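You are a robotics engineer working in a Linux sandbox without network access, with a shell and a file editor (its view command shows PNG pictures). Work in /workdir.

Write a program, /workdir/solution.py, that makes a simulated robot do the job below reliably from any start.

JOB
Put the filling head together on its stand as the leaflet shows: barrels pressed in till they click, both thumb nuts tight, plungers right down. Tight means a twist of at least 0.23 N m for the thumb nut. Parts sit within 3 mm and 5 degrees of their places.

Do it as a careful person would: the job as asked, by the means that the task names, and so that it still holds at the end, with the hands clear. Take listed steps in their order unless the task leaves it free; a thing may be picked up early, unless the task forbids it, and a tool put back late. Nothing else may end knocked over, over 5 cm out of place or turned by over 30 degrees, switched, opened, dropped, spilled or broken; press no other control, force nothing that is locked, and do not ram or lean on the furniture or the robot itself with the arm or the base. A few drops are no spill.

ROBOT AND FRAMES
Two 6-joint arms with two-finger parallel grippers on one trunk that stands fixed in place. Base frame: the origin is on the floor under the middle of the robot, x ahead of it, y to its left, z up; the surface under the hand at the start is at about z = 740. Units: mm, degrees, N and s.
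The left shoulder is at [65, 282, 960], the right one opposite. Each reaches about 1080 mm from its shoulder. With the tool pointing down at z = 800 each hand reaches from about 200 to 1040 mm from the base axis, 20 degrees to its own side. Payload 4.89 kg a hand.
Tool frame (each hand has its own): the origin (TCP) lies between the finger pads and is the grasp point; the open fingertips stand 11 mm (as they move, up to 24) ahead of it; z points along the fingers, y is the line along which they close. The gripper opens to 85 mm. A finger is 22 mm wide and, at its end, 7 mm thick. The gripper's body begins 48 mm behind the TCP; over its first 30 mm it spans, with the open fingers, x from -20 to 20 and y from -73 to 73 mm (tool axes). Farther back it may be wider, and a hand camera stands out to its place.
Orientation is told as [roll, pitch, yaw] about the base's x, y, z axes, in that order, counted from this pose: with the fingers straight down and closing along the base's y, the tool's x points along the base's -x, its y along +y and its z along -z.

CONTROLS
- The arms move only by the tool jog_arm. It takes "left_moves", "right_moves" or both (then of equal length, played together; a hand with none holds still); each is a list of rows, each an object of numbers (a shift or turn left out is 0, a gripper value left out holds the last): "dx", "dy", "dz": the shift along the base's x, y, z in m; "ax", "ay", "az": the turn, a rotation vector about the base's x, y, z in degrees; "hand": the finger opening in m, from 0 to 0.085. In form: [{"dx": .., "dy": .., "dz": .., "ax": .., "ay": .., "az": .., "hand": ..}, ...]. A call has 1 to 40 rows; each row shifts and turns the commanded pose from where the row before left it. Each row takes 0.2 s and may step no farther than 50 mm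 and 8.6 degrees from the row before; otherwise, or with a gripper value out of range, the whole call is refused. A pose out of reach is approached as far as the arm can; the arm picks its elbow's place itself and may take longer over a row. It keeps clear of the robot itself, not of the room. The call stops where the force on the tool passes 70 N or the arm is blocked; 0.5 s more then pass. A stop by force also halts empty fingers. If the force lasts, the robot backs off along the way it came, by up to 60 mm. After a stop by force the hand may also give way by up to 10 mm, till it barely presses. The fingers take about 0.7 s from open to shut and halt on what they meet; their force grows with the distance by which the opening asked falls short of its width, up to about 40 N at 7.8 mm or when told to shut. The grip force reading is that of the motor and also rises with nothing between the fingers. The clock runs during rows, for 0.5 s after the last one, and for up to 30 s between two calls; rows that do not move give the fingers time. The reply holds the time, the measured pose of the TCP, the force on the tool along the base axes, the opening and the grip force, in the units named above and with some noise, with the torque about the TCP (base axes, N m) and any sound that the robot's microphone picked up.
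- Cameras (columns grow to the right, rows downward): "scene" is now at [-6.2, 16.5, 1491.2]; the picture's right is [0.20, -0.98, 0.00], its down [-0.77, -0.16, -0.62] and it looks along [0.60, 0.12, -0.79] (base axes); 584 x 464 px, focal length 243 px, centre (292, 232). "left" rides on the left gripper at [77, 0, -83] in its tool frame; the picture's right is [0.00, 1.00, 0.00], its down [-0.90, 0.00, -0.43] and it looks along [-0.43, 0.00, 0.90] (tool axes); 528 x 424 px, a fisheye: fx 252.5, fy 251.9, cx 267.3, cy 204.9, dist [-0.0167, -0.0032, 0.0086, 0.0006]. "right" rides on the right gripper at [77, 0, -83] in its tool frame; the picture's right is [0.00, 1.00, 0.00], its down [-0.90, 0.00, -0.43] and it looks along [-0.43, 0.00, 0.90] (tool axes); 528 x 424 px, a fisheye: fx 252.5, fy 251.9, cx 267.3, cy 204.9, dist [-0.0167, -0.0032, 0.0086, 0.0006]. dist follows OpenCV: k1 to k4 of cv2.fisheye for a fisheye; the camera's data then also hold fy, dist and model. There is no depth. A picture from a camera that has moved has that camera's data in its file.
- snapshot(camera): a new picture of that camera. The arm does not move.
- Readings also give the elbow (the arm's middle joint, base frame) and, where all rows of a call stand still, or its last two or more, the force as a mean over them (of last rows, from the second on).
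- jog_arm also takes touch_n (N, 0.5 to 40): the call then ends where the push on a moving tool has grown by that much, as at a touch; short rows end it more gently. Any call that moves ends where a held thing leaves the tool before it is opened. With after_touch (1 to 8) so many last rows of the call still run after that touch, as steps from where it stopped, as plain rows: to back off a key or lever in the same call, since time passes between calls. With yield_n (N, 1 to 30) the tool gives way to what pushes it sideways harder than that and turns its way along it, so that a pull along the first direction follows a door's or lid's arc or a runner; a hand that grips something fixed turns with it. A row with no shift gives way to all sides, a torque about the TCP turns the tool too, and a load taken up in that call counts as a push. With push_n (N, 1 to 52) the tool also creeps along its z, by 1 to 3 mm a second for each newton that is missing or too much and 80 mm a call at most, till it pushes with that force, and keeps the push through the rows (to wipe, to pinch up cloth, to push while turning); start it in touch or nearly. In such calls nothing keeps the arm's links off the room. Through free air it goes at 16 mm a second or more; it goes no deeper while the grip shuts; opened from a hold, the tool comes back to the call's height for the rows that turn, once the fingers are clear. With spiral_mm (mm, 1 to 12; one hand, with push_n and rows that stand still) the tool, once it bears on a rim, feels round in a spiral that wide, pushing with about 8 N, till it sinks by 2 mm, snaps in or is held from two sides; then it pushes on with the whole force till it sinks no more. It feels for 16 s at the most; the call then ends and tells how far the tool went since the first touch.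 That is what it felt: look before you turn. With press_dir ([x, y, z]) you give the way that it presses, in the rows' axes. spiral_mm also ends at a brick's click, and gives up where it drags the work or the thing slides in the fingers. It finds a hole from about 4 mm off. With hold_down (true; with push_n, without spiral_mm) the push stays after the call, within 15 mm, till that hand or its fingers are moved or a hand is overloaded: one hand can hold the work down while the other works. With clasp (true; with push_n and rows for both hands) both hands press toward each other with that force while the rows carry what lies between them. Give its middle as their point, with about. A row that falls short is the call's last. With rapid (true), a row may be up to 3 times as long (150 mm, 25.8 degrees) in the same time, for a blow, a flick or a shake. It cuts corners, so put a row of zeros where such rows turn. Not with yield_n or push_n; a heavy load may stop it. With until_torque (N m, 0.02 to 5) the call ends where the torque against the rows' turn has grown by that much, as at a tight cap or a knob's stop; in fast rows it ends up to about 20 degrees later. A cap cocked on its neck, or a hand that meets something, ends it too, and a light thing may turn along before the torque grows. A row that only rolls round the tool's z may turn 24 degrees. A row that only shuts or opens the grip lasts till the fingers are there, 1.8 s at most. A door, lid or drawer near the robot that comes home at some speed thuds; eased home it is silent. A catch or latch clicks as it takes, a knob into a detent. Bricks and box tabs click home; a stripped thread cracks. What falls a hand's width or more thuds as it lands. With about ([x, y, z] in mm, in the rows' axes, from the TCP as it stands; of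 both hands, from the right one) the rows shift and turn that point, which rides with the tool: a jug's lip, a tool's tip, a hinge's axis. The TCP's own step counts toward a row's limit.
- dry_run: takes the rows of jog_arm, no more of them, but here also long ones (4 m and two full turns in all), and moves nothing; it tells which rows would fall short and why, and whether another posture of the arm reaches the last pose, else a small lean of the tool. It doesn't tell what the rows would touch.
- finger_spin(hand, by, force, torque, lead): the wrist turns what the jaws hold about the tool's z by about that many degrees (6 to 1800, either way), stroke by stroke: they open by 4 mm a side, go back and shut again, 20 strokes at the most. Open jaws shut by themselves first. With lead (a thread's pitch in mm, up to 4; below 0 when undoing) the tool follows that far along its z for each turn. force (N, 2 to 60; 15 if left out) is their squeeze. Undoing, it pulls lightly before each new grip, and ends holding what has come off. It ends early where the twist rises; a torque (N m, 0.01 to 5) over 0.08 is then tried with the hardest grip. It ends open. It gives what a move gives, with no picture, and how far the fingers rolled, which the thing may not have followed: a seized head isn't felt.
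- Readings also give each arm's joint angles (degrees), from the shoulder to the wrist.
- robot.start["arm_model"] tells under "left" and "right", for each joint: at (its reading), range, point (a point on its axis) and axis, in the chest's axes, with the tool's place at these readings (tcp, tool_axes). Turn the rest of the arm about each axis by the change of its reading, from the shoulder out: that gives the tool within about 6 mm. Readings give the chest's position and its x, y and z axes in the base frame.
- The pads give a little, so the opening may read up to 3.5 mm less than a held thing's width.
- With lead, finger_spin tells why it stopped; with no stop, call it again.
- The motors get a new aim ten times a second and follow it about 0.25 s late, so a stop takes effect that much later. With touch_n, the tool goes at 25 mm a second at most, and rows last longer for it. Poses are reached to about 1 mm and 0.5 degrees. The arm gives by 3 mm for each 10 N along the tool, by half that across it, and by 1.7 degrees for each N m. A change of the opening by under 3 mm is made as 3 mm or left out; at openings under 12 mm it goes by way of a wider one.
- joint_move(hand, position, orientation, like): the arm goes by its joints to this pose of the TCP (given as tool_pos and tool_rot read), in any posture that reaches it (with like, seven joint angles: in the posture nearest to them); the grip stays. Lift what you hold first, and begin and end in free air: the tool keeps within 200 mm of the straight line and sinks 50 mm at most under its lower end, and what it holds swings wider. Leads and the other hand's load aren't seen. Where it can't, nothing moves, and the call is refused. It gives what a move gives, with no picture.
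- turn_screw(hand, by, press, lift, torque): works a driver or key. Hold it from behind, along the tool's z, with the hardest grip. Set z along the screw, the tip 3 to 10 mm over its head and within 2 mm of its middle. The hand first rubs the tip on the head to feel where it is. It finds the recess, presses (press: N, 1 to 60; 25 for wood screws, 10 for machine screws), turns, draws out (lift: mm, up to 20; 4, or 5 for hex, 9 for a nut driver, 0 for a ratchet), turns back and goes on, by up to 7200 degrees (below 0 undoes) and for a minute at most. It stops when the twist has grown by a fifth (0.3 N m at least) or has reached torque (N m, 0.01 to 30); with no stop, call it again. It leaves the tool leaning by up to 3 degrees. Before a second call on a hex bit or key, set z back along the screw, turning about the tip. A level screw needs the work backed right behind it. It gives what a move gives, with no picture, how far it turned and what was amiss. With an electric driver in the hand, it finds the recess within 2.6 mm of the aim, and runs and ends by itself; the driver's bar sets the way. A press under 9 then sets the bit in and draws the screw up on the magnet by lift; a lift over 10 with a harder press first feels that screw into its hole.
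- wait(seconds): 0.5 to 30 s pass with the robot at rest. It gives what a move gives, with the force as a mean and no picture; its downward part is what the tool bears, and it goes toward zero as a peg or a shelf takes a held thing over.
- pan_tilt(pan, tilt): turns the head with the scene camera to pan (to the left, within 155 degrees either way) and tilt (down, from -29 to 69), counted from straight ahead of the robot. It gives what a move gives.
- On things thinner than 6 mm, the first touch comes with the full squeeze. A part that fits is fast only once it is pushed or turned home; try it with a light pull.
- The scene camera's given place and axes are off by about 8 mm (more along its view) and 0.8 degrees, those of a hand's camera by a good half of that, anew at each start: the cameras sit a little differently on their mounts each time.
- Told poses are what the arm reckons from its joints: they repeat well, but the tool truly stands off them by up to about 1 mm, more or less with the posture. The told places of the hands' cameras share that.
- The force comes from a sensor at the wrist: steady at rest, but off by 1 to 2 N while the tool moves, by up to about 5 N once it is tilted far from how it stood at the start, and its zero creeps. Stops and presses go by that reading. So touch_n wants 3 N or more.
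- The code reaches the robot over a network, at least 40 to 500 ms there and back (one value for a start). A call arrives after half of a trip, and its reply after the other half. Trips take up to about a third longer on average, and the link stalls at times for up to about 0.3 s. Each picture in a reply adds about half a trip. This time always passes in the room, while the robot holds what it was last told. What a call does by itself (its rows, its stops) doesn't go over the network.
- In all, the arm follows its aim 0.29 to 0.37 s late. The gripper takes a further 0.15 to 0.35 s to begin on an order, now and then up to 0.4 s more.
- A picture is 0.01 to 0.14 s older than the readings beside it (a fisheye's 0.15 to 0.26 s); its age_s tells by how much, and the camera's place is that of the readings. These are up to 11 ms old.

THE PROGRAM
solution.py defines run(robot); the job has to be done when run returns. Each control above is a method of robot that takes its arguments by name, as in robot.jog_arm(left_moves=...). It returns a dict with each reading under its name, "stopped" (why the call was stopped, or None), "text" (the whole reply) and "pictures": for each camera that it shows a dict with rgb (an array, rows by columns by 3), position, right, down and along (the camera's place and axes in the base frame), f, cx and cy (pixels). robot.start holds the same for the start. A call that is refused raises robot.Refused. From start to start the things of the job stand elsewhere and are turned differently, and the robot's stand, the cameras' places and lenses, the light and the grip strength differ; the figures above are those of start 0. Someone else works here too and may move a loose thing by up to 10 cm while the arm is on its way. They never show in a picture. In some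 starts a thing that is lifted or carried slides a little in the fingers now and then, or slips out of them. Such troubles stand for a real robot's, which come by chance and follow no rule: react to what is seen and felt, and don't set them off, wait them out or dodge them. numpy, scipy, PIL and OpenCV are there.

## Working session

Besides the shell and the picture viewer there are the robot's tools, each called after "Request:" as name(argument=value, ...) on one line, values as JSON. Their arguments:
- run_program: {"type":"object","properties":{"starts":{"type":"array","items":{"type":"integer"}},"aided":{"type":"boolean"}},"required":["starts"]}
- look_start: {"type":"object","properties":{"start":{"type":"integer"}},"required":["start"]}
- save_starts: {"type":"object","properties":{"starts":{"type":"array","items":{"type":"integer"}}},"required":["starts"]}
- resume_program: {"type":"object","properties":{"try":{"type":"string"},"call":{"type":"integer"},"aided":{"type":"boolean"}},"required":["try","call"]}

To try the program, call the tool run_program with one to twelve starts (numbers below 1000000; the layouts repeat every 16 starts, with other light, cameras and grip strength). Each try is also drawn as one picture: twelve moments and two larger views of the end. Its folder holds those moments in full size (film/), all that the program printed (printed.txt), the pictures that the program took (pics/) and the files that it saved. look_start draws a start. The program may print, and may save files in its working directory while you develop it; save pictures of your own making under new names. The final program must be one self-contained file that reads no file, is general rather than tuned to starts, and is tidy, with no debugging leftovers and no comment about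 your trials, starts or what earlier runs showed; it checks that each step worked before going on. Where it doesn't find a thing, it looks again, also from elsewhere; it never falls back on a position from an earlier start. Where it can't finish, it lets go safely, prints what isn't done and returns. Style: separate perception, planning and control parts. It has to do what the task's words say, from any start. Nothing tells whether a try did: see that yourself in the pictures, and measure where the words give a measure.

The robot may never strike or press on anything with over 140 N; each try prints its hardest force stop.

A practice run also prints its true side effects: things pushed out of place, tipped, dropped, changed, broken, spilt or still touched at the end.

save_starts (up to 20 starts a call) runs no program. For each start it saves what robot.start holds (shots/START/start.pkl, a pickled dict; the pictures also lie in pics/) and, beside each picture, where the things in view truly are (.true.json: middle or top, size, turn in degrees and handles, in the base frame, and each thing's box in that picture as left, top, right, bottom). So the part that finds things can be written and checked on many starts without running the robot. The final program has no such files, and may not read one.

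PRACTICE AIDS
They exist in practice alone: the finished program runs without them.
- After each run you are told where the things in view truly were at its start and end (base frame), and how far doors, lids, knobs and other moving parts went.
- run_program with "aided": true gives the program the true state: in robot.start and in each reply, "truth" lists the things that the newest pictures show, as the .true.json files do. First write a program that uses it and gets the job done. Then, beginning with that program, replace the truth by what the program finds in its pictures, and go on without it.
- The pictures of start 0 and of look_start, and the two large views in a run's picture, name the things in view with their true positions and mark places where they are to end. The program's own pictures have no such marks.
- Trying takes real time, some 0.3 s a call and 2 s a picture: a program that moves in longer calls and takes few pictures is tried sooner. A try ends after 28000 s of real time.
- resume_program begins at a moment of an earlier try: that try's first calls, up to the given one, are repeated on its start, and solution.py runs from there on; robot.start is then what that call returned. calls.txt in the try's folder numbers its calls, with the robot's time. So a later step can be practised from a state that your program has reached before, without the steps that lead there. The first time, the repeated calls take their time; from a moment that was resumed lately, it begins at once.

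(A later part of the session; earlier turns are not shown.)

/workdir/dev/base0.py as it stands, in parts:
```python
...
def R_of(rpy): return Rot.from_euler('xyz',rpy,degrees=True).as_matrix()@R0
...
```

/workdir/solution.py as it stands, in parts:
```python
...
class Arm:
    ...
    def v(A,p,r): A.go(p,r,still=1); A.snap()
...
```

```bash
cd /workdir; cat > dev/tri.py <<'EOF'
import numpy as np,json,re,glob,cv2
from scipy.optimize import least_squares
exec(open('/workdir/dev/base0.py').read())
L=open('runs/003_start0/printed.txt').read().split('\n')
fs=sorted(glob.glob('runs/003_start0/pics/*.json'))[3:]
V={};k=0
for a,b in zip(L,L[1:]):
    if b.startswith('snap'):
        m=re.search(r'-> (\[.*?\]) (\[.*?\])',a); p=json.load(open(fs[k])); n=int(fs[k].split('/')[-1][:3])
        V[n]=dict(P=np.array(eval(m[1])),R=R_of(eval(m[2])),c=np.array(p['position']),Rc=np.array([p['right'],p['down'],p['along']]).T,h=fs[k].split('_')[-1][:-5],im=cv2.imread(fs[k][:-4]+'png')); k+=1
K=(252.5,251.9,267.3,204.9); D=[-0.0167,-0.0032,0.0086,0.0006]
def proj(Xc,K=K):
    r=np.hypot(Xc[...,0],Xc[...,1])+1e-9; t=np.arctan2(r,Xc[...,2]); t2=t*t
    td=t*(1+t2*(D[0]+t2*(D[1]+t2*(D[2]+t2*D[3]))))
    return np.stack([K[0]*td*Xc[...,0]/r+K[2],K[1]*td*Xc[...,1]/r+K[3]],-1)
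def cam(v,m): return v['c']+v['Rc']@m[:3], v['Rc']@Rot.from_rotvec(np.radians(m[3:6])).as_matrix()
cell={22:(0,0),24:(686,0),27:(1372,0),30:(0,551),33:(686,551),36:(1372,551),38:(0,1102),42:(686,1102),45:(1372,1102),48:(0,0),50:(686,0),57:(1372,0),59:(0,551),62:(686,551),65:(1372,551),68:(0,1102),71:(686,1102)}
obs={
'holeR':{42:(972,1282),45:(1737,1273),48:(336,283),36:(1650,974),30:(281,791),65:(1652,732),68:(352,1272),71:(1013,1379)},
'holeM':{42:(1034,1281),45:(1736,1332),48:(335,231),36:(1720,976),30:(348,791),65:(1710,731),68:(352,1329),71:(1012,1328)},
'holeL':{42:(1096,1282),45:(1736,1384),48:(335,172),36:(1791,974),30:(416,791),65:(1769,732),68:(351,1379),71:(1012,1272)},
'studR':{42:(833,1331),45:(1750,1181),65:(1524,774),68:(356,1186),33:(931,981),48:(333,427)},
'studL':{42:(1238,1330),48:(323,79),65:(1896,773),71:(996,1187),50:(1022,393),33:(1137,981),45:(1739,1528)},
'baseFR':{42:(907,1225),45:(1787,1182),36:(1564,856),30:(168,680),65:(1591,679),68:(403,1186),48:(298,316)},
'baseFL':{42:(1163,1224),48:(284,82),36:(1877,856),30:(530,682),65:(1835,677),71:(965,1188),50:(956,142)},
'baseBL':{48:(392,82),50:(1086,141),24:(872,238),71:(1065,1186)},
'postLFin':{42:(1199,1295),48:(302,106),30:(480,893),71:(977,1212),65:(1864,742)},
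'postLBout':{48:(355,65),71:(1026,1172),50:(1037,343)},
'postLFout':{48:(303,65),71:(978,1172),42:(1234,1293),50:(993,344),30:(518,893)},
'plFR':{42:(904,1123),36:(1533,728),33:(848,784),45:(1894,1199),65:(1588,580)},
'plFL':{42:(1166,1121),36:(1909,728),33:(1219,784),48:(177,99),65:(1837,578)},
'plBL':{42:(1167,1158),36:(1901,785),48:(216,94),30:(579,640)},
'plH1':{42:(982,1130),36:(1641,749),30:(234,577),45:(1869,1271)},
'plS1':{42:(918,1137),36:(1554,754),30:(118,608),45:(1876,1213)},
'nr1':{42:(1243,1197),22:(251,170),27:(1616,209),36:(1983,832),50:(859,119)},
'nr2':{42:(1280,1208),22:(348,166),27:(1721,207),36:(2018,831),50:(828,50)},
'nr3':{42:(1311,1218),22:(446,170),27:(1826,210)},
'nrTopBR':{22:(218,206),27:(1575,228),50:(892,146)},
'nrTopFR':{22:(212,139),27:(1564,195),42:(1225,1175)},
'nrBaseFR':{27:(1556,119),42:(1188,1175),36:(1918,788)},
'nrBaseBR':{24:(898,60),42:(1186,1210),36:(1910,828)},
'peg1':{22:(279,306),24:(957,178),27:(1657,237),50:(1036,66)},
'peg2':{22:(349,306),24:(1036,177),27:(1719,237)},
'pegFL':{22:(466,271),24:(1167,150)},
'pegBL':{22:(460,316),24:(1164,206)},
'pegFR':{22:(232,271),24:(902,151)},
'nutA':{38:(349,1359),33:(960,696),36:(1672,590),45:(1939,1295),48:(141,239)},
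'nutB':{42:(796,1212),59:(313,637),62:(1020,819),57:(1667,57),65:(1484,664)},
'prBaseFR':{57:(1588,130),59:(243,724),62:(924,911)},
'prBaseFL':{57:(1833,130),59:(437,724)},
'prTopFR':{57:(1610,158),59:(256,740)},
'prTopBR':{57:(1617,180),59:(260,770)},
'col2':{57:(1709,238),59:(337,796)},
'restFR':{36:(1564,713),33:(868,752)},
'restFL':{36:(1878,713),33:(1200,752)},
'restBR':{42:(925,1163),33:(880,772)},
}
names=list(obs)
def px(n,uv): return (np.array(uv)-cell[n]+0.5)/1.3-0.5
def res(x):
    m={'left':x[:6],'right':x[6:12]}; X=x[12:].reshape(-1,3); r=[]
    for i,nm in enumerate(names):
        for n,uv in obs[nm].items():
            c,R=cam(V[n],m[V[n]['h']]); r.append(proj((X[i]-c)@R)-px(n,uv))
    return np.concatenate(r)
if __name__=='__main__':
    x0=np.r_[np.zeros(12),np.tile([600,100,780.],len(names))]
    s=least_squares(res,x0,loss='soft_l1',max_nfev=60)
    print(np.round(s.x[:12],2),np.median(abs(s.fun)),np.sort(abs(s.fun))[-8:])
    for nm,X in zip(names,s.x[12:].reshape(-1,3)): print(nm,np.round(X-[634,65,740],1))
EOF
python3 dev/tri.py
```

```text
[-1.5900e+00 -2.7000e+00  2.2800e+00 -6.6000e-01  6.0000e-02 -1.7000e-01
 -1.5682e+02  1.2900e+00 -2.7960e+01 -2.0400e+00  3.4810e+01  9.1900e+00] 0.9859535482806052 [130.27300048 135.03353059 137.80783763 139.6034418  142.90596179
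 146.64119166 154.63181481 161.80972941]
holeR [-11.2 -42.8  74.7]
holeM [-11.3  -1.   75.2]
holeL [-11.3  41.1  74.5]
studR [  -1.1 -118.3  134.5]
studL [-11.6  93.2 166.4]
baseFR [ -54.6 -112.1   11.3]
baseFL [-55.  110.5  12.9]
baseBL [ 32.9 112.4  13.8]
postLFin [-21.7  83.7 137.9]
postLBout [ -1.  109.6  96.7]
postLFout [-23.1 103.2 140.4]
plFR [-147.7 -108.8   22.2]
plFL [-148.8  106.6   23.7]
plBL [-112.6  106.2   23.3]
plH1 [-130.7  -42.7   22.8]
plS1 [-131.1  -94.7   24.8]
nr1 [-91.3 170.6  47.1]
nr2 [-91.1 214.2  46.6]
nr3 [-62.9 249.4  27.6]
nrTopBR [-76.5 147.3  49.8]
nrTopFR [-109.6  156.2   54.8]
nrBaseFR [-105.7  134.2    3.8]
nrBaseBR [-73.5 136.5   5.7]
peg1 [ -1.5 172.1  19.5]
peg2 [ -1.9 247.8  19.8]
pegFL [ -7.3 176.3 -22.8]
pegBL [ 23.8 161.4 -11.8]
pegFR [-13.5 130.9  -8.6]
nutA [-216.8  -25.7   17.7]
nutB [ -67.2 -190.9  -73.3]
prBaseFR [ 54.  -79.2 -59.6]
prBaseFL [ -2.1   4.7 -20.5]
prTopFR [ 31.4 -30.6 -13.3]
prTopBR [ 58.  -28.9  11.8]
col2 [ 69.5 -33.2  59.9]
restFR [-153.6 -116.1    4.2]
restFL [-121.4  113.   -12.4]
restBR [-111.8 -105.7    1.6]
```

```bash
cd /workdir; python3 - <<'EOF'
import re
s=open('dev/tri.py').read()
s=s.replace("x0=np.r_[np.zeros(12),np.tile([600,100,780.],len(names))]","""X0=[]
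    for nm in names:
        A=np.zeros((3,3));b=np.zeros(3)
        for n,uv in obs[nm].items():
            u=(px(n,uv)-K[2:])/K[:2]; t=np.hypot(*u); d=V[n]['Rc']@np.r_[np.sin(t)*u/t,np.cos(t)]
            M=np.eye(3)-np.outer(d,d);A+=M;b+=M@V[n]['c']
        X0.append(np.linalg.solve(A,b))
    x0=np.r_[np.zeros(12),np.ravel(X0)]""")
open('dev/tri.py','w').write(s)
EOF
python3 dev/tri.py
```

```text
[ -1.17  -2.37   2.37  -0.54  -0.    -0.16   4.34   4.04 -11.03  -0.11
   0.44  -0.06] 0.378714374870178 [2.68231742 3.15521501 3.70491299 4.48095916 4.92763568 5.87536562
 7.21818008 7.57877736]
holeR [-11.1 -42.7  73.9]
holeM [-11.1  -0.9  73.8]
holeL [-11.   41.1  73.6]
studR [-10.6 -94.1 165.3]
studL [-11.3  92.7 166.3]
baseFR [ -54.4 -111.9   12.4]
baseFL [-54.9 110.5  12. ]
baseBL [ 33.2 110.4  10.5]
postLFin [-21.7  83.1 139.9]
postLBout [  0.4 102.4 141.5]
postLFout [-22.5 103.2 141.6]
plFR [-147.8 -108.8   22.5]
plFL [-148.6  106.9   23. ]
plBL [-112.8  106.2   23.7]
plH1 [-130.9  -42.5   22.8]
plS1 [-131.4  -94.7   24.7]
nr1 [-91.2 170.7  47. ]
nr2 [-91.1 214.4  46.6]
nr3 [-90.7 258.5  46.6]
nrTopBR [-77.9 149.4  49. ]
nrTopFR [-106.4  152.9   47.7]
nrBaseFR [-106.   136.4    3.7]
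nrBaseBR [-73.6 136.6   5.5]
peg1 [ -1.3 172.1  18.8]
peg2 [ -1.7 214.5  19.7]
pegFL [-18.5 292.1   5.2]
pegBL [ 15.6 292.6   8.2]
pegFR [-18.1 136.1   3.5]
nutA [-216.9  -25.4   17.9]
nutB [ -87.7 -232.3   16.2]
prBaseFR [ -14.8 -295.1    2. ]
prBaseFL [ -15.1 -136.7    1.9]
prTopFR [ -11.7 -278.3   22.8]
prTopBR [  14.2 -279.7   26.5]
col2 [   2.4 -216.1   71.5]
restFR [-152.5  -95.5    5.2]
restFL [-152.5   94.5    4.6]
restBR [-112.8 -105.6    1.3]
```

```bash
cd /workdir; cat > dev/fitgeo.py <<'EOF'
import sys; sys.path.insert(0,'dev')
from tri import *
from scipy.ndimage import map_coordinates
G=dict(x0=623,y0=64.3,yaw=0,zt=740,
 bx=44,by=111,bz=12, shx=20,shz=74,shz0=64, px=11,pyi=83,pyo=103,pz=141, sy=93.5,sr=4,sz=166,pitch=42,hr=7,
 plx=-119.5,ply=0,plhx=18,plhy=108,plz=24,plz0=16,plr=13,plsr=5,plsy=94,
 rsx=22,rsy=95,rsz=4,
 nx=-80,ny=215,nhx=14,nhy=64,nz=47,nbx=17,nby=78,nbz=4,npitch=44,nr=7,
 gx=10,gy=215,gbx=17,gby=78,gbz=4,gz=20,gr=7,
 qx=11,qy=-215,qhx=13,qhy=64,qz=24,qbx=17,qby=78,qbz=4,qr=7,kr=11,kz=120,kz0=108,
 trx=22,try_=58,trz=16)
keys=list(G)
def model(g):
    B=[];C=[];H=[]
    def box(cx,cy,hx,hy,z0,z1): B.append((np.array([cx-hx,cy-hy,z0]),np.array([cx+hx,cy+hy,z1])))
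    box(0,0,g['bx'],g['by'],0,g['bz']); box(0,0,g['shx'],g['pyi'],g['shz0'],g['shz'])
    for s in(-1,1):
        box(0,s*(g['pyi']+g['pyo'])/2,g['px'],(g['pyo']-g['pyi'])/2,g['bz'],g['pz'])
        C.append((0,s*g['sy'],g['sr'],g['pz'],g['sz']))
        H.append((g['plx'],g['ply']+s*g['plsy'],g['plsr'],g['plz']))
    box(0,0,g['trx'],g['try_'],g['bz'],g['trz'])
    box(g['plx'],g['ply'],g['plhx'],g['plhy'],g['plz0'],g['plz']); box(g['plx'],g['ply'],g['rsx'],g['rsy'],0,g['rsz'])
    box(g['nx'],g['ny'],g['nhx'],g['nhy'],g['nbz'],g['nz']); box(g['nx'],g['ny'],g['nbx'],g['nby'],0,g['nbz'])
    box(g['gx'],g['gy'],g['gbx'],g['gby'],0,g['gbz'])
    box(g['qx'],g['qy'],g['qhx'],g['qhy'],g['qbz'],g['qz']); box(g['qx'],g['qy'],g['qbx'],g['qby'],0,g['qbz'])
    for k in(-1,0,1):
        H.append((0,k*g['pitch'],g['hr'],g['shz'])); H.append((g['plx'],g['ply']+k*g['pitch'],g['plr'],g['plz']))
        H.append((g['nx'],g['ny']+k*g['npitch'],g['nr'],g['nz'])); H.append((g['qx'],g['qy']+k*g['npitch'],g['qr'],g['qz']))
        C.append((g['gx'],g['gy']+k*g['npitch'],g['gr'],g['gbz'],g['gz'])); C.append((g['qx'],g['qy']+k*g['npitch'],g['kr'],g['kz0'],g['kz']))
    return B,C,H
B0=model(G)[0]
def samples(g,eye):
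    B,C,H=model(g); P=[];T=[]
    for (lo,hi),(l0,h0) in zip(B,B0):
        for a in range(3):
            n=int((h0[a]-l0[a])/5)
            if n<1: continue
            b,c=(a+1)%3,(a+2)%3
            for u in(lo,hi):
                for w in(lo,hi):
                    p=np.zeros((n,3));p[:,a]=lo[a]+(hi[a]-lo[a])*(np.arange(n)+.5)/n;p[:,b]=u[b];p[:,c]=w[c]
                    P.append(p);T.append(np.tile(np.eye(3)[a],(n,1)))
    a=np.arange(16)*np.pi/8
    def circ(x,y,r,z): P.append(np.c_[x+r*np.cos(a),y+r*np.sin(a),0*a+z]);T.append(np.c_[-np.sin(a),np.cos(a),0*a])
    for x,y,r,z in H: circ(x,y,r,z)
    for x,y,r,z0,z1 in C:
        circ(x,y,r,z1); circ(x,y,r,z0)
        d=eye[:2]-[x,y]; ph=np.arctan2(d[1],d[0]); be=np.arccos(min(1,r/np.hypot(*d)))
        for s in(-1,1):
            z=z0+(z1-z0)*np.array([.2,.5,.8]);P.append(np.c_[0*z+x+r*np.cos(ph+s*be),0*z+y+r*np.sin(ph+s*be),z]);T.append(np.tile([0,0,1.],(3,1)))
    return np.vstack(P),np.vstack(T)
def visible(g,P,eye):
    B,C,H=model(g); ok=np.ones(len(P),bool); d=eye-P
    for lo,hi in B:
        t0=(lo+.15-P)/d;t1=(hi-.15-P)/d; a=np.minimum(t0,t1).max(1);b=np.maximum(t0,t1).min(1); ok&=~((a<b)&(b>0)&(a<1))
    for x,y,r,z0,z1 in C:
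        o=P[:,:2]-[x,y];A=(d[:,:2]**2).sum(1);Bq=(o*d[:,:2]).sum(1);Cq=(o**2).sum(1)-(r-.2)**2;dis=Bq**2-A*Cq;sq=np.sqrt(np.maximum(dis,0))
        t0=(z0+.1-P[:,2])/d[:,2];t1=(z1-.1-P[:,2])/d[:,2]
        a=np.maximum((-Bq-sq)/A,np.minimum(t0,t1));b=np.minimum((-Bq+sq)/A,np.maximum(t0,t1)); ok&=~((dis>0)&(a<b)&(b>0))
    return ok
MODE=sys.argv[1] if len(sys.argv)>1 else 'cam'
for v in V.values():
    if MODE=='tool':
        v['c']=v['P']+v['R']@[77,0,-85 if v['h']=='left' else -83]; v['Rc']=v['R']@np.array([[0,1,0],[-.9028,0,-.43],[-.43,0,.9028]]).T
    v['f']=cv2.GaussianBlur(v['im'].astype(np.float32),(0,0),.7)
    dark=(cv2.GaussianBlur(v['im'],(0,0),1).max(2)<60); 
hm={}
for h in('left','right'):
    m=np.max([v['im'].max(2) for v in V.values() if v['h']==h],0); m=np.percentile([v['im'].max(2) for v in V.values() if v['h']==h],60,axis=0)
    hm[h]=cv2.dilate((m<110).astype(np.uint8),np.ones((15,15)))>0
def unpack(x):
    g=dict(zip(keys,x[:len(keys)])); e=x[len(keys):]
    return g,{'left':e[:6],'right':e[6:12]},{'left':np.array(K)+e[12:16],'right':np.array(K)+e[16:20]},{'left':np.zeros(3),'right':e[20:23]}
def tocam(x,v):
    g,m,k,o=unpack(x); c,R=cam(v,m[v['h']]); Rs=Rot.from_euler('z',g['yaw'],degrees=True).as_matrix()
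    return g,Rs.T@(c+o[v['h']]-[g['x0'],g['y0'],g['zt']]),Rs.T@R,k[v['h']]
def measure(x,v,Lw):
    g,eye,R,k=tocam(x,v); P,T=samples(g,eye); ok=visible(g,P,eye)
    Xc=(P-eye)@R; uv=proj(Xc,k); t=proj((P+.5*T-eye)@R,k)-uv; tl=np.linalg.norm(t,axis=1); t/=tl[:,None]+1e-9; n=np.c_[-t[:,1],t[:,0]]
    ok&=(Xc[:,2]>20)&(uv[:,0]>6)&(uv[:,0]<521)&(uv[:,1]>6)&(uv[:,1]<417)&(tl>.1)
    idx=np.where(ok)[0]; idx=idx[~hm[v['h']][uv[idx,1].astype(int),uv[idx,0].astype(int)]]
    s=np.arange(-Lw-.5,Lw+.6,.25); q=uv[idx,None]+s[None,:,None]*n[idx,None]
    pr=np.stack([map_coordinates(v['f'][...,c],[q[...,1],q[...,0]],order=3,mode='nearest') for c in range(3)],-1)
    gr=np.linalg.norm(pr[:,2:]-pr[:,:-2],axis=2)*2; s=s[1:-1]
    pk=(gr[:,1:-1]>gr[:,2:])&(gr[:,1:-1]>=gr[:,:-2]); sc=gr[:,1:-1]*pk*np.exp(-.5*(s[1:-1]/Lw)**2); j=sc.argmax(1)+1; ii=np.arange(len(idx))
    a,b,c=gr[ii,j-1],gr[ii,j],gr[ii,j+1]; off=s[j]+.25*.5*(a-c)/(a-2*b+c-1e-9); good=sc.max(1)>12
    return idx[good],(uv[idx]+off[:,None]*n[idx])[good],n[idx][good],uv[idx]
x=np.r_[[G[k] for k in keys],-1.17,-2.37,2.37,-.54,0,-.16,4.34,4.04,-11,-.11,.44,-.06,np.zeros(11)].astype(float); xp=x.copy()
sig=np.r_[np.full(len(keys),3.),[10,10,10,2,2,2]*2,np.full(8,float(sys.argv[2]) if len(sys.argv)>2 else 1e-3),1,1,1]
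for kk in('plhx','plhy','plz','plz0','kz','kr'): sig[keys.index(kk)]=.05
for Lw in(4,3,2,2,1.5):
    M={n:measure(x,v,Lw) for n,v in V.items()}
    def rs(x,per=False):
        r=[]
        for n,v in V.items():
            g,eye,R,k=tocam(x,v); P,_=samples(g,eye); idx,q,nn,_=M[n]; r.append(((proj((P[idx]-eye)@R,k)-q)*nn).sum(1))
        return r if per else np.concatenate(r)
    r=rs(x); J=np.stack([(rs(x+1e-3*np.eye(len(x))[i])-r)/1e-3 for i in range(len(x))],1); dx=np.zeros(len(x))
    for it in range(15):
        e=r+J@dx; w=1/(1+(e/(.25*Lw))**2); A=J.T@(J*w[:,None])+np.diag(1/sig**2); dx=np.linalg.solve(A,-J.T@(w*r)-(x-xp)/sig**2)
    x+=dx; print(Lw,len(r),np.median(abs(rs(x))))
g,m,k,o=unpack(x); print({a:round(float(b),1) for a,b in g.items()}); print(np.round(x[len(keys):],2))
print({n:round(float(np.median(abs(r))),2) for n,r in zip(V,rs(x,True)) if len(r)})
for n,v in V.items():
    im=cv2.resize(v['im'],None,fx=3,fy=3,interpolation=cv2.INTER_CUBIC)
    for p in measure(x,v,2)[3]: cv2.circle(im,(int(p[0]*3+1.5),int(p[1]*3+1.5)),1,(0,0,255),-1)
    cv2.imwrite(f'tmp/ov{n}.png',im)
pickle.dump(x,open(f'tmp/geo_{MODE}.pkl','wb'))
EOF
export OMP_NUM_THREADS=1; (python3 dev/fitgeo.py tool > tmp/o1.txt &  python3 dev/fitgeo.py cam 3 >tmp/o2.txt; wait; python3 dev/fitgeo.py cam; cat tmp/o1.txt tmp/o2.txt)
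```

```text
4 19139 0.43137562129456447
3 19172 0.37046799217766524
2 18796 0.3205050820412519
2 18779 0.3140177129698142
1.5 18357 0.2917882070214959
{'x0': 622.8, 'y0': 64.4, 'yaw': -0.0, 'zt': 741.6, 'bx': 44.7, 'by': 111.8, 'bz': 9.7, 'shx': 20.0, 'shz': 71.9, 'shz0': 62.2, 'px': 11.8, 'pyi': 84.2, 'pyo': 103.5, 'pz': 139.7, 'sy': 94.4, 'sr': 3.3, 'sz': 164.0, 'pitch': 41.6, 'hr': 6.7, 'plx': -120.0, 'ply': 0.0, 'plhx': 17.9, 'plhy': 108.0, 'plz': 24.0, 'plz0': 16.1, 'plr': 11.9, 'plsr': 5.8, 'plsy': 93.9, 'rsx': 21.5, 'rsy': 94.7, 'rsz': 3.1, 'nx': -80.0, 'ny': 215.0, 'nhx': 16.0, 'nhy': 62.0, 'nz': 45.8, 'nbx': 17.7, 'nby': 77.7, 'nbz': 3.3, 'npitch': 44.0, 'nr': 6.6, 'gx': 9.9, 'gy': 214.9, 'gbx': 18.0, 'gby': 78.0, 'gbz': 3.9, 'gz': 17.8, 'gr': 7.6, 'qx': 9.8, 'qy': -214.9, 'qhx': 16.4, 'qhy': 61.8, 'qz': 26.1, 'qbx': 17.3, 'qby': 77.6, 'qbz': 2.9, 'qr': 8.6, 'kr': 10.9, 'kz': 119.9, 'kz0': 106.6, 'trx': 24.6, 'try_': 63.8, 'trz': 11.4}
[-1.26 -1.76  2.26 -0.27  0.11 -0.16  5.58  3.63 -8.92  0.08  0.23 -0.02
  0.   -0.   -0.    0.    0.   -0.   -0.    0.   -0.86  0.09  2.24]
{4: 0.23, 6: 0.25, 9: 0.44, 13: 0.28, 15: 0.32, 18: 0.42, 22: 0.23, 24: 0.25, 27: 0.34, 30: 0.28, 33: 0.44, 36: 0.31, 38: 0.3, 42: 0.24, 45: 0.29, 48: 0.34, 50: 0.31, 57: 0.3, 59: 0.27, 62: 0.24, 65: 0.28, 68: 0.28, 71: 0.28}
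4 19109 0.44355485366423353
3 19212 0.3756937002632027
2 18784 0.3270461130597383
2 18808 0.31913218494404605
1.5 18333 0.2978853409622379
{'x0': 624.2, 'y0': 64.8, 'yaw': -0.0, 'zt': 739.9, 'bx': 44.7, 'by': 111.8, 'bz': 9.5, 'shx': 20.1, 'shz': 72.0, 'shz0': 62.3, 'px': 11.8, 'pyi': 84.3, 'pyo': 103.5, 'pz': 139.7, 'sy': 94.1, 'sr': 3.3, 'sz': 164.2, 'pitch': 41.7, 'hr': 6.7, 'plx': -120.0, 'ply': 0.0, 'plhx': 17.9, 'plhy': 108.0, 'plz': 23.9, 'plz0': 16.1, 'plr': 11.9, 'plsr': 5.8, 'plsy': 93.9, 'rsx': 21.5, 'rsy': 94.7, 'rsz': 3.0, 'nx': -80.1, 'ny': 215.1, 'nhx': 16.0, 'nhy': 61.9, 'nz': 45.7, 'nbx': 17.7, 'nby': 77.8, 'nbz': 3.1, 'npitch': 44.0, 'nr': 6.5, 'gx': 9.9, 'gy': 214.9, 'gbx': 18.0, 'gby': 77.9, 'gbz': 3.9, 'gz': 17.6, 'gr': 7.6, 'qx': 9.7, 'qy': -214.9, 'qhx': 16.3, 'qhy': 61.8, 'qz': 26.2, 'qbx': 17.4, 'qby': 77.7, 'qbz': 3.0, 'qr': 8.6, 'kr': 10.9, 'kz': 119.9, 'kz0': 106.9, 'trx': 24.6, 'try_': 64.0, 'trz': 11.4}
[-1.15 -2.45  4.21 -0.31  0.07 -0.18  5.57  4.26 -8.88  0.14  0.21  0.04
 -0.    0.   -0.    0.    0.   -0.   -0.    0.   -0.27 -0.11 -0.12]
{4: 0.26, 6: 0.25, 9: 0.5, 13: 0.32, 15: 0.26, 18: 0.29, 22: 0.24, 24: 0.32, 27: 0.31, 30: 0.29, 33: 0.32, 36: 0.33, 38: 0.38, 42: 0.27, 45: 0.35, 48: 0.31, 50: 0.31, 57: 0.29, 59: 0.25, 62: 0.22, 65: 0.31, 68: 0.29, 71: 0.26}
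4 19139 0.43025192255731703
3 19174 0.36883211962339607
2 18766 0.3172626697550167
2 18784 0.31199689098267525
1.5 18352 0.29048402514692706
{'x0': 622.8, 'y0': 64.4, 'yaw': -0.0, 'zt': 741.7, 'bx': 44.7, 'by': 111.7, 'bz': 9.6, 'shx': 20.0, 'shz': 71.9, 'shz0': 62.2, 'px': 11.7, 'pyi': 84.2, 'pyo': 103.5, 'pz': 139.8, 'sy': 94.3, 'sr': 3.3, 'sz': 164.0, 'pitch': 41.6, 'hr': 6.7, 'plx': -120.0, 'ply': 0.0, 'plhx': 17.9, 'plhy': 108.0, 'plz': 23.9, 'plz0': 16.1, 'plr': 11.9, 'plsr': 5.8, 'plsy': 93.9, 'rsx': 21.5, 'rsy': 94.8, 'rsz': 3.0, 'nx': -80.1, 'ny': 215.0, 'nhx': 16.0, 'nhy': 61.9, 'nz': 45.8, 'nbx': 17.7, 'nby': 77.7, 'nbz': 3.3, 'npitch': 44.0, 'nr': 6.6, 'gx': 9.9, 'gy': 214.9, 'gbx': 18.0, 'gby': 77.9, 'gbz': 3.9, 'gz': 17.8, 'gr': 7.6, 'qx': 9.8, 'qy': -214.8, 'qhx': 16.4, 'qhy': 61.8, 'qz': 26.1, 'qbx': 17.4, 'qby': 77.5, 'qbz': 2.9, 'qr': 8.6, 'kr': 10.9, 'kz': 119.9, 'kz0': 106.6, 'trx': 24.6, 'try_': 63.8, 'trz': 11.4}
[-1.39 -1.66  2.11 -0.31 -0.06 -0.16  5.57  3.72 -8.84  0.04  0.2  -0.02
  0.27  0.02 -0.85  0.24 -0.03 -0.11 -0.12  0.22 -0.83  0.15  2.22]
{4: 0.23, 6: 0.24, 9: 0.41, 13: 0.31, 15: 0.27, 18: 0.38, 22: 0.23, 24: 0.25, 27: 0.34, 30: 0.28, 33: 0.43, 36: 0.31, 38: 0.32, 42: 0.25, 45: 0.29, 48: 0.34, 50: 0.33, 57: 0.3, 59: 0.26, 62: 0.23, 65: 0.27, 68: 0.28, 71: 0.27}
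```

```bash
cd /workdir; python3 - <<'EOF'
import cv2,numpy as np
def c(n,x0,y0,x1,y1,s,ov=True):
    if ov: return cv2.resize(cv2.imread(f'tmp/ov{n}.png')[y0*3:y1*3,x0*3:x1*3],None,fx=s/3,fy=s/3,interpolation=cv2.INTER_CUBIC)
    import glob
    im=cv2.imread(glob.glob(f'runs/003_start0/pics/{n:03d}_*.png')[0])[y0:y1,x0:x1]
    im=(255*(im/255.)**.7).astype(np.uint8)
    return cv2.resize(im,None,fx=s,fy=s,interpolation=cv2.INTER_CUBIC)
r1=np.hstack([c(33,110,140,290,210,5,False),c(36,110,110,290,180,5,False)])
r2=np.hstack([c(42,170,110,350,170,5,False),c(30,170,0,350,60,5,False)])
r3=np.hstack([c(50,230,250,290,320,5,False),c(48,220,40,280,110,5,False),c(42,380,130,440,200,5,False),c(57,230,150,290,220,5,False),c(59,230,130,290,200,5,False),c(38,240,160,300,230,5,False)])
r4=np.hstack([c(42,100,0,460,200,5)])
cv2.imwrite('tmp/a.png',np.vstack([r1,r2,r3,r4]))
EOF
```

```text
(no output)
```

View /workdir/tmp/a.png

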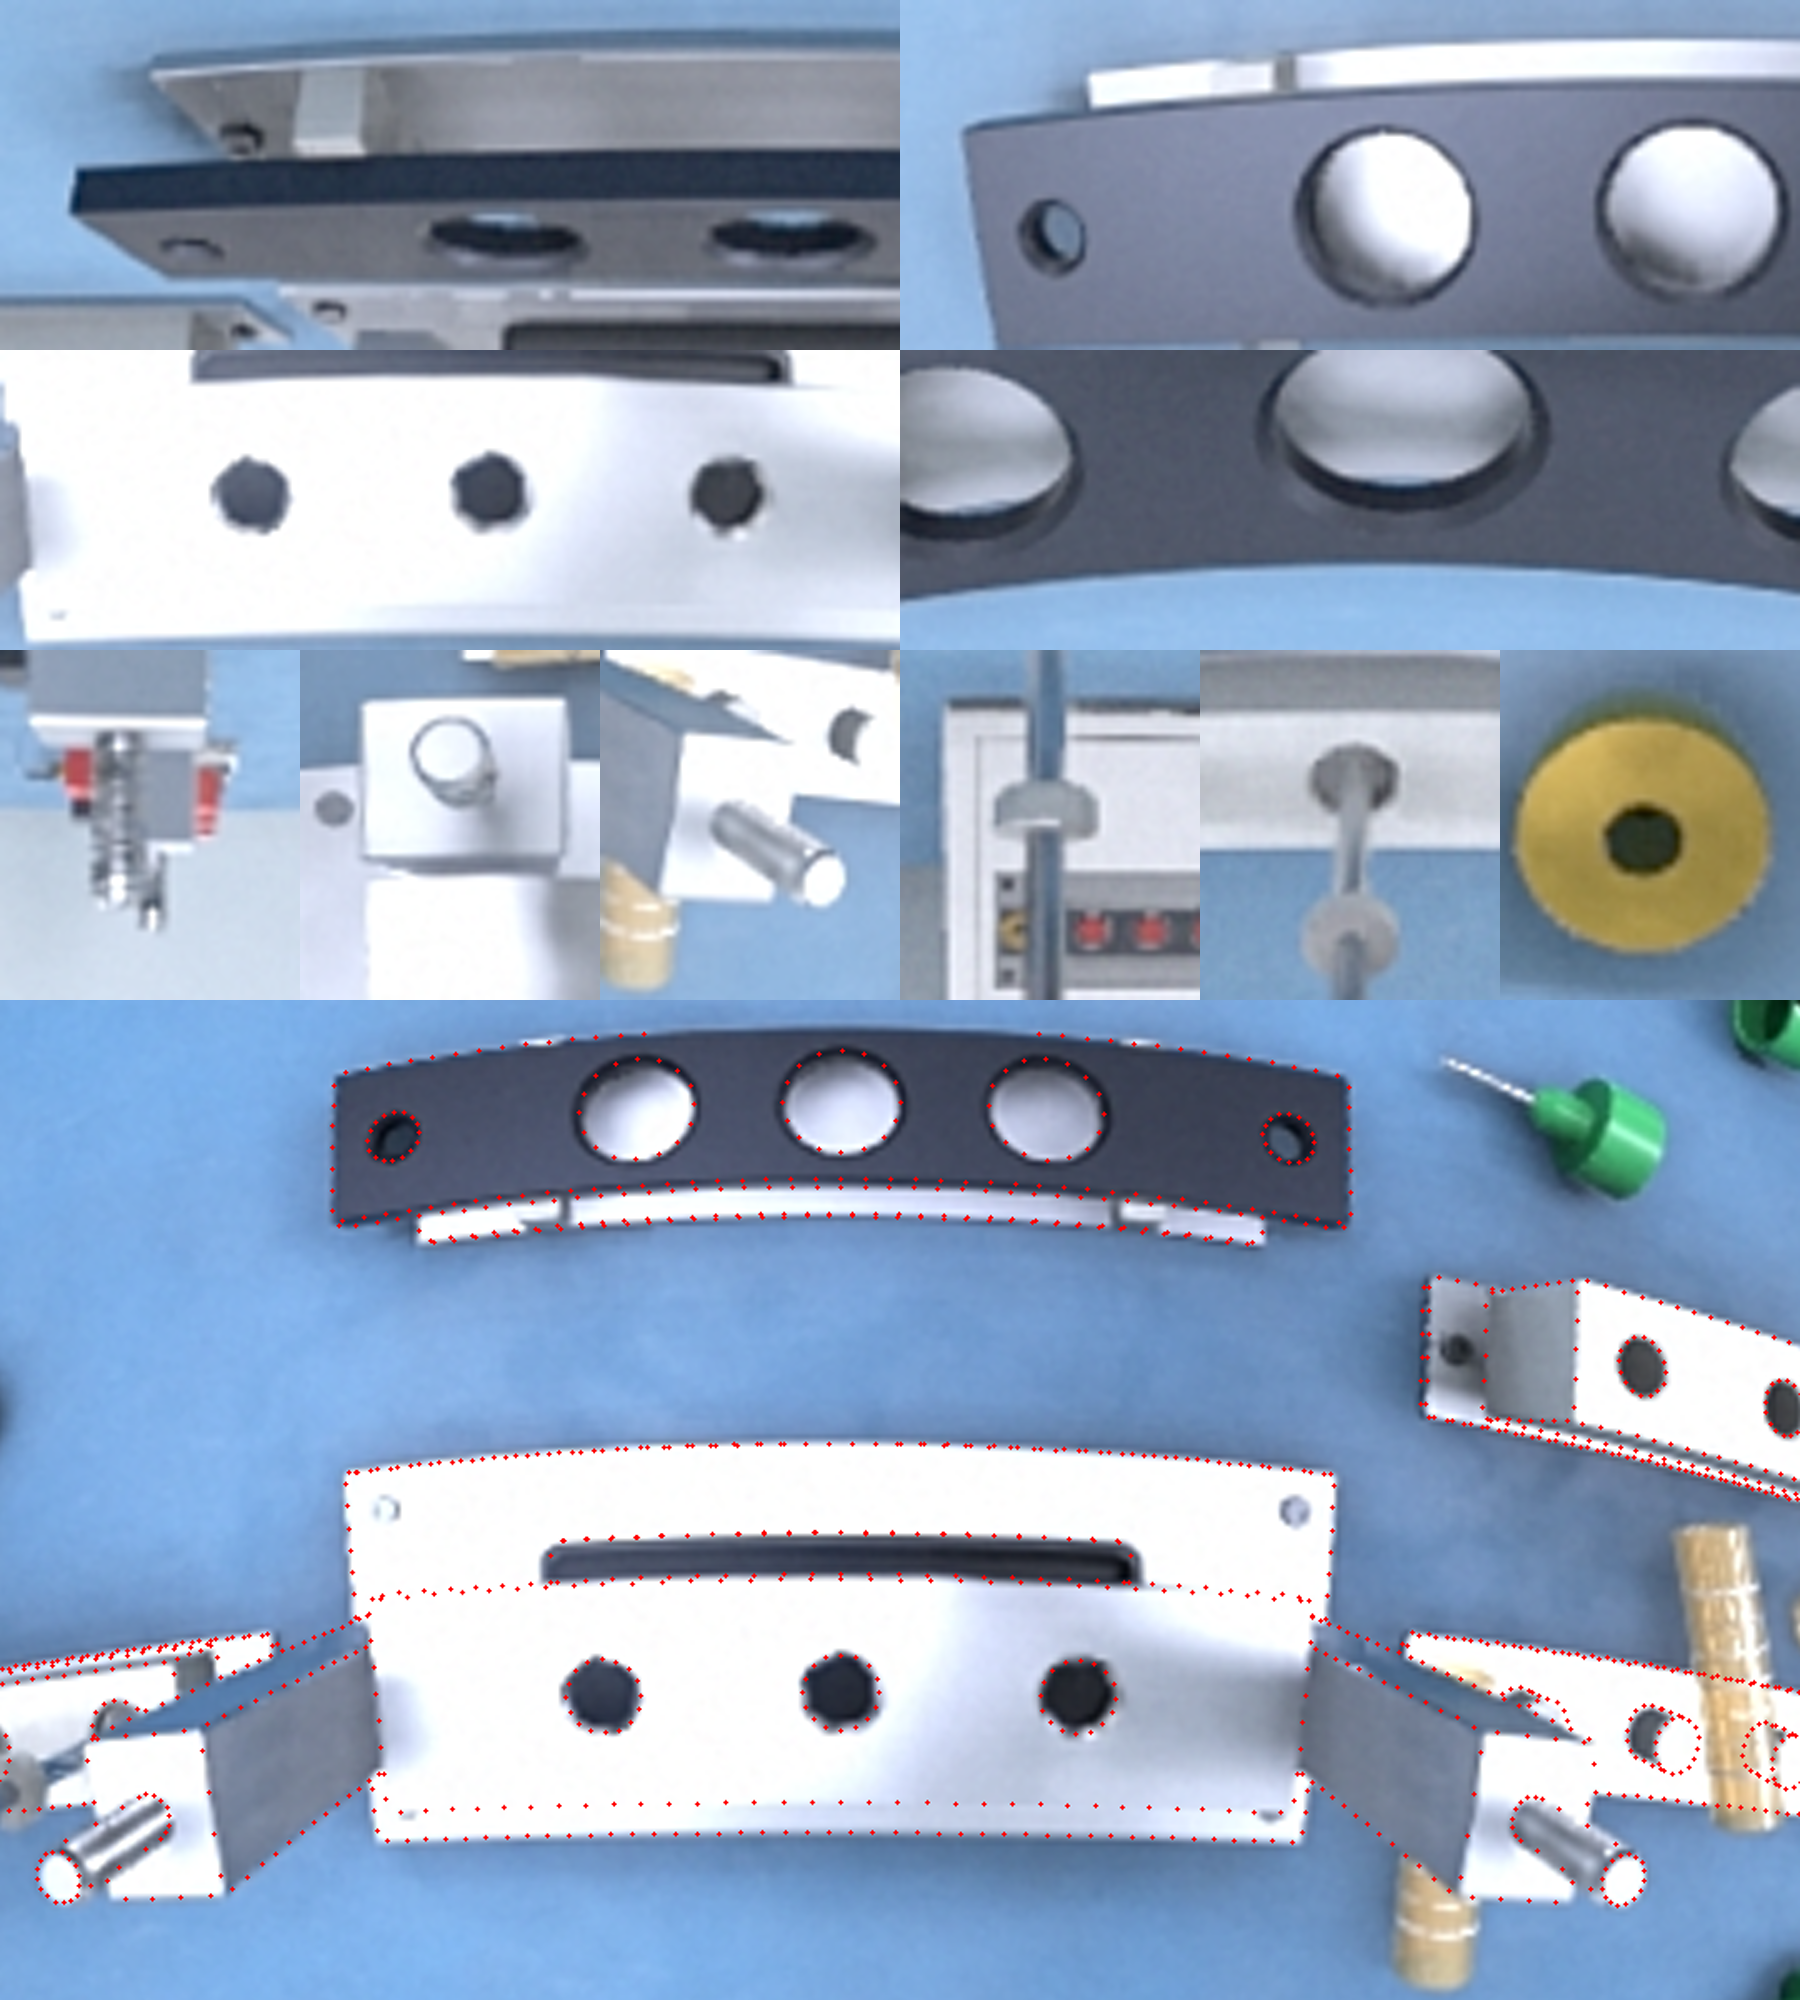

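```bash
cd /workdir; cat > dev/ortho.py <<'EOF'
import sys; sys.path.insert(0,'dev')
from tri import *
M={'left':np.array([-1.15,-2.45,4.21,-.31,.07,-.18]),'right':np.array([5.57,4.26,-8.88,.14,.21,.04])}
for v in V.values():
    v['c']=v['P']+v['R']@[77,0,-85 if v['h']=='left' else -83]; v['Rc']=v['R']@np.array([[0,1,0],[-.9028,0,-.43],[-.43,0,.9028]]).T
def ortho(n,c,u,w,hu,hw,s=8,grid=10):
    v=V[n]; C,R=cam(v,M[v['h']]); a,b=np.meshgrid(np.arange(-hu*s,hu*s+1)/s,np.arange(-hw*s,hw*s+1)/s)
    X=np.array(c)+a[...,None]*np.array(u)+b[...,None]*np.array(w); uv=proj((X-C)@R).astype(np.float32)
    im=cv2.remap(v['im'],uv[...,0],uv[...,1],cv2.INTER_CUBIC)
    for k in range(-hu,hu+1):
        L=14 if k%10==0 else 8 if k%5==0 else 3
        cv2.line(im,((k+hu)*s,0),((k+hu)*s,L),(0,0,255),1)
        if k%10==0: cv2.putText(im,str(k),((k+hu)*s-8,28),0,.45,(0,0,255),1)
    for k in range(-hw,hw+1):
        L=14 if k%10==0 else 8 if k%5==0 else 3
        cv2.line(im,(0,(k+hw)*s),(L,(k+hw)*s),(0,0,255),1)
    return im
def d(a): return [np.cos(np.radians(a)),np.sin(np.radians(a)),0]
if __name__=='__main__':
    r=[np.hstack([ortho(4,[578,367,762],d(116),d(206),55,18),ortho(6,[578,367,762],d(116),d(206),55,18)]),
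       np.hstack([ortho(24,[662,213,765],d(10),d(100),55,18),ortho(24,[614,298,766],d(14),d(104),55,18)]),
       np.hstack([ortho(13,[426,327,754],d(90),d(180),55,18),ortho(18,[426,327,754],d(90),d(180),55,18)]),
       np.hstack([ortho(57,[634,-150,803],[0,0,1],[0,1,0],65,18),ortho(50,[624,159,880],[0,0,1],[1,0,0],45,18)[:,:-0 or None]])]
    w=min(x.shape[1] for x in r)
    cv2.imwrite('tmp/a.png',np.vstack([x[:,:w] for x in r]))
EOF
python3 dev/ortho.py
```

```text
(no output)
```

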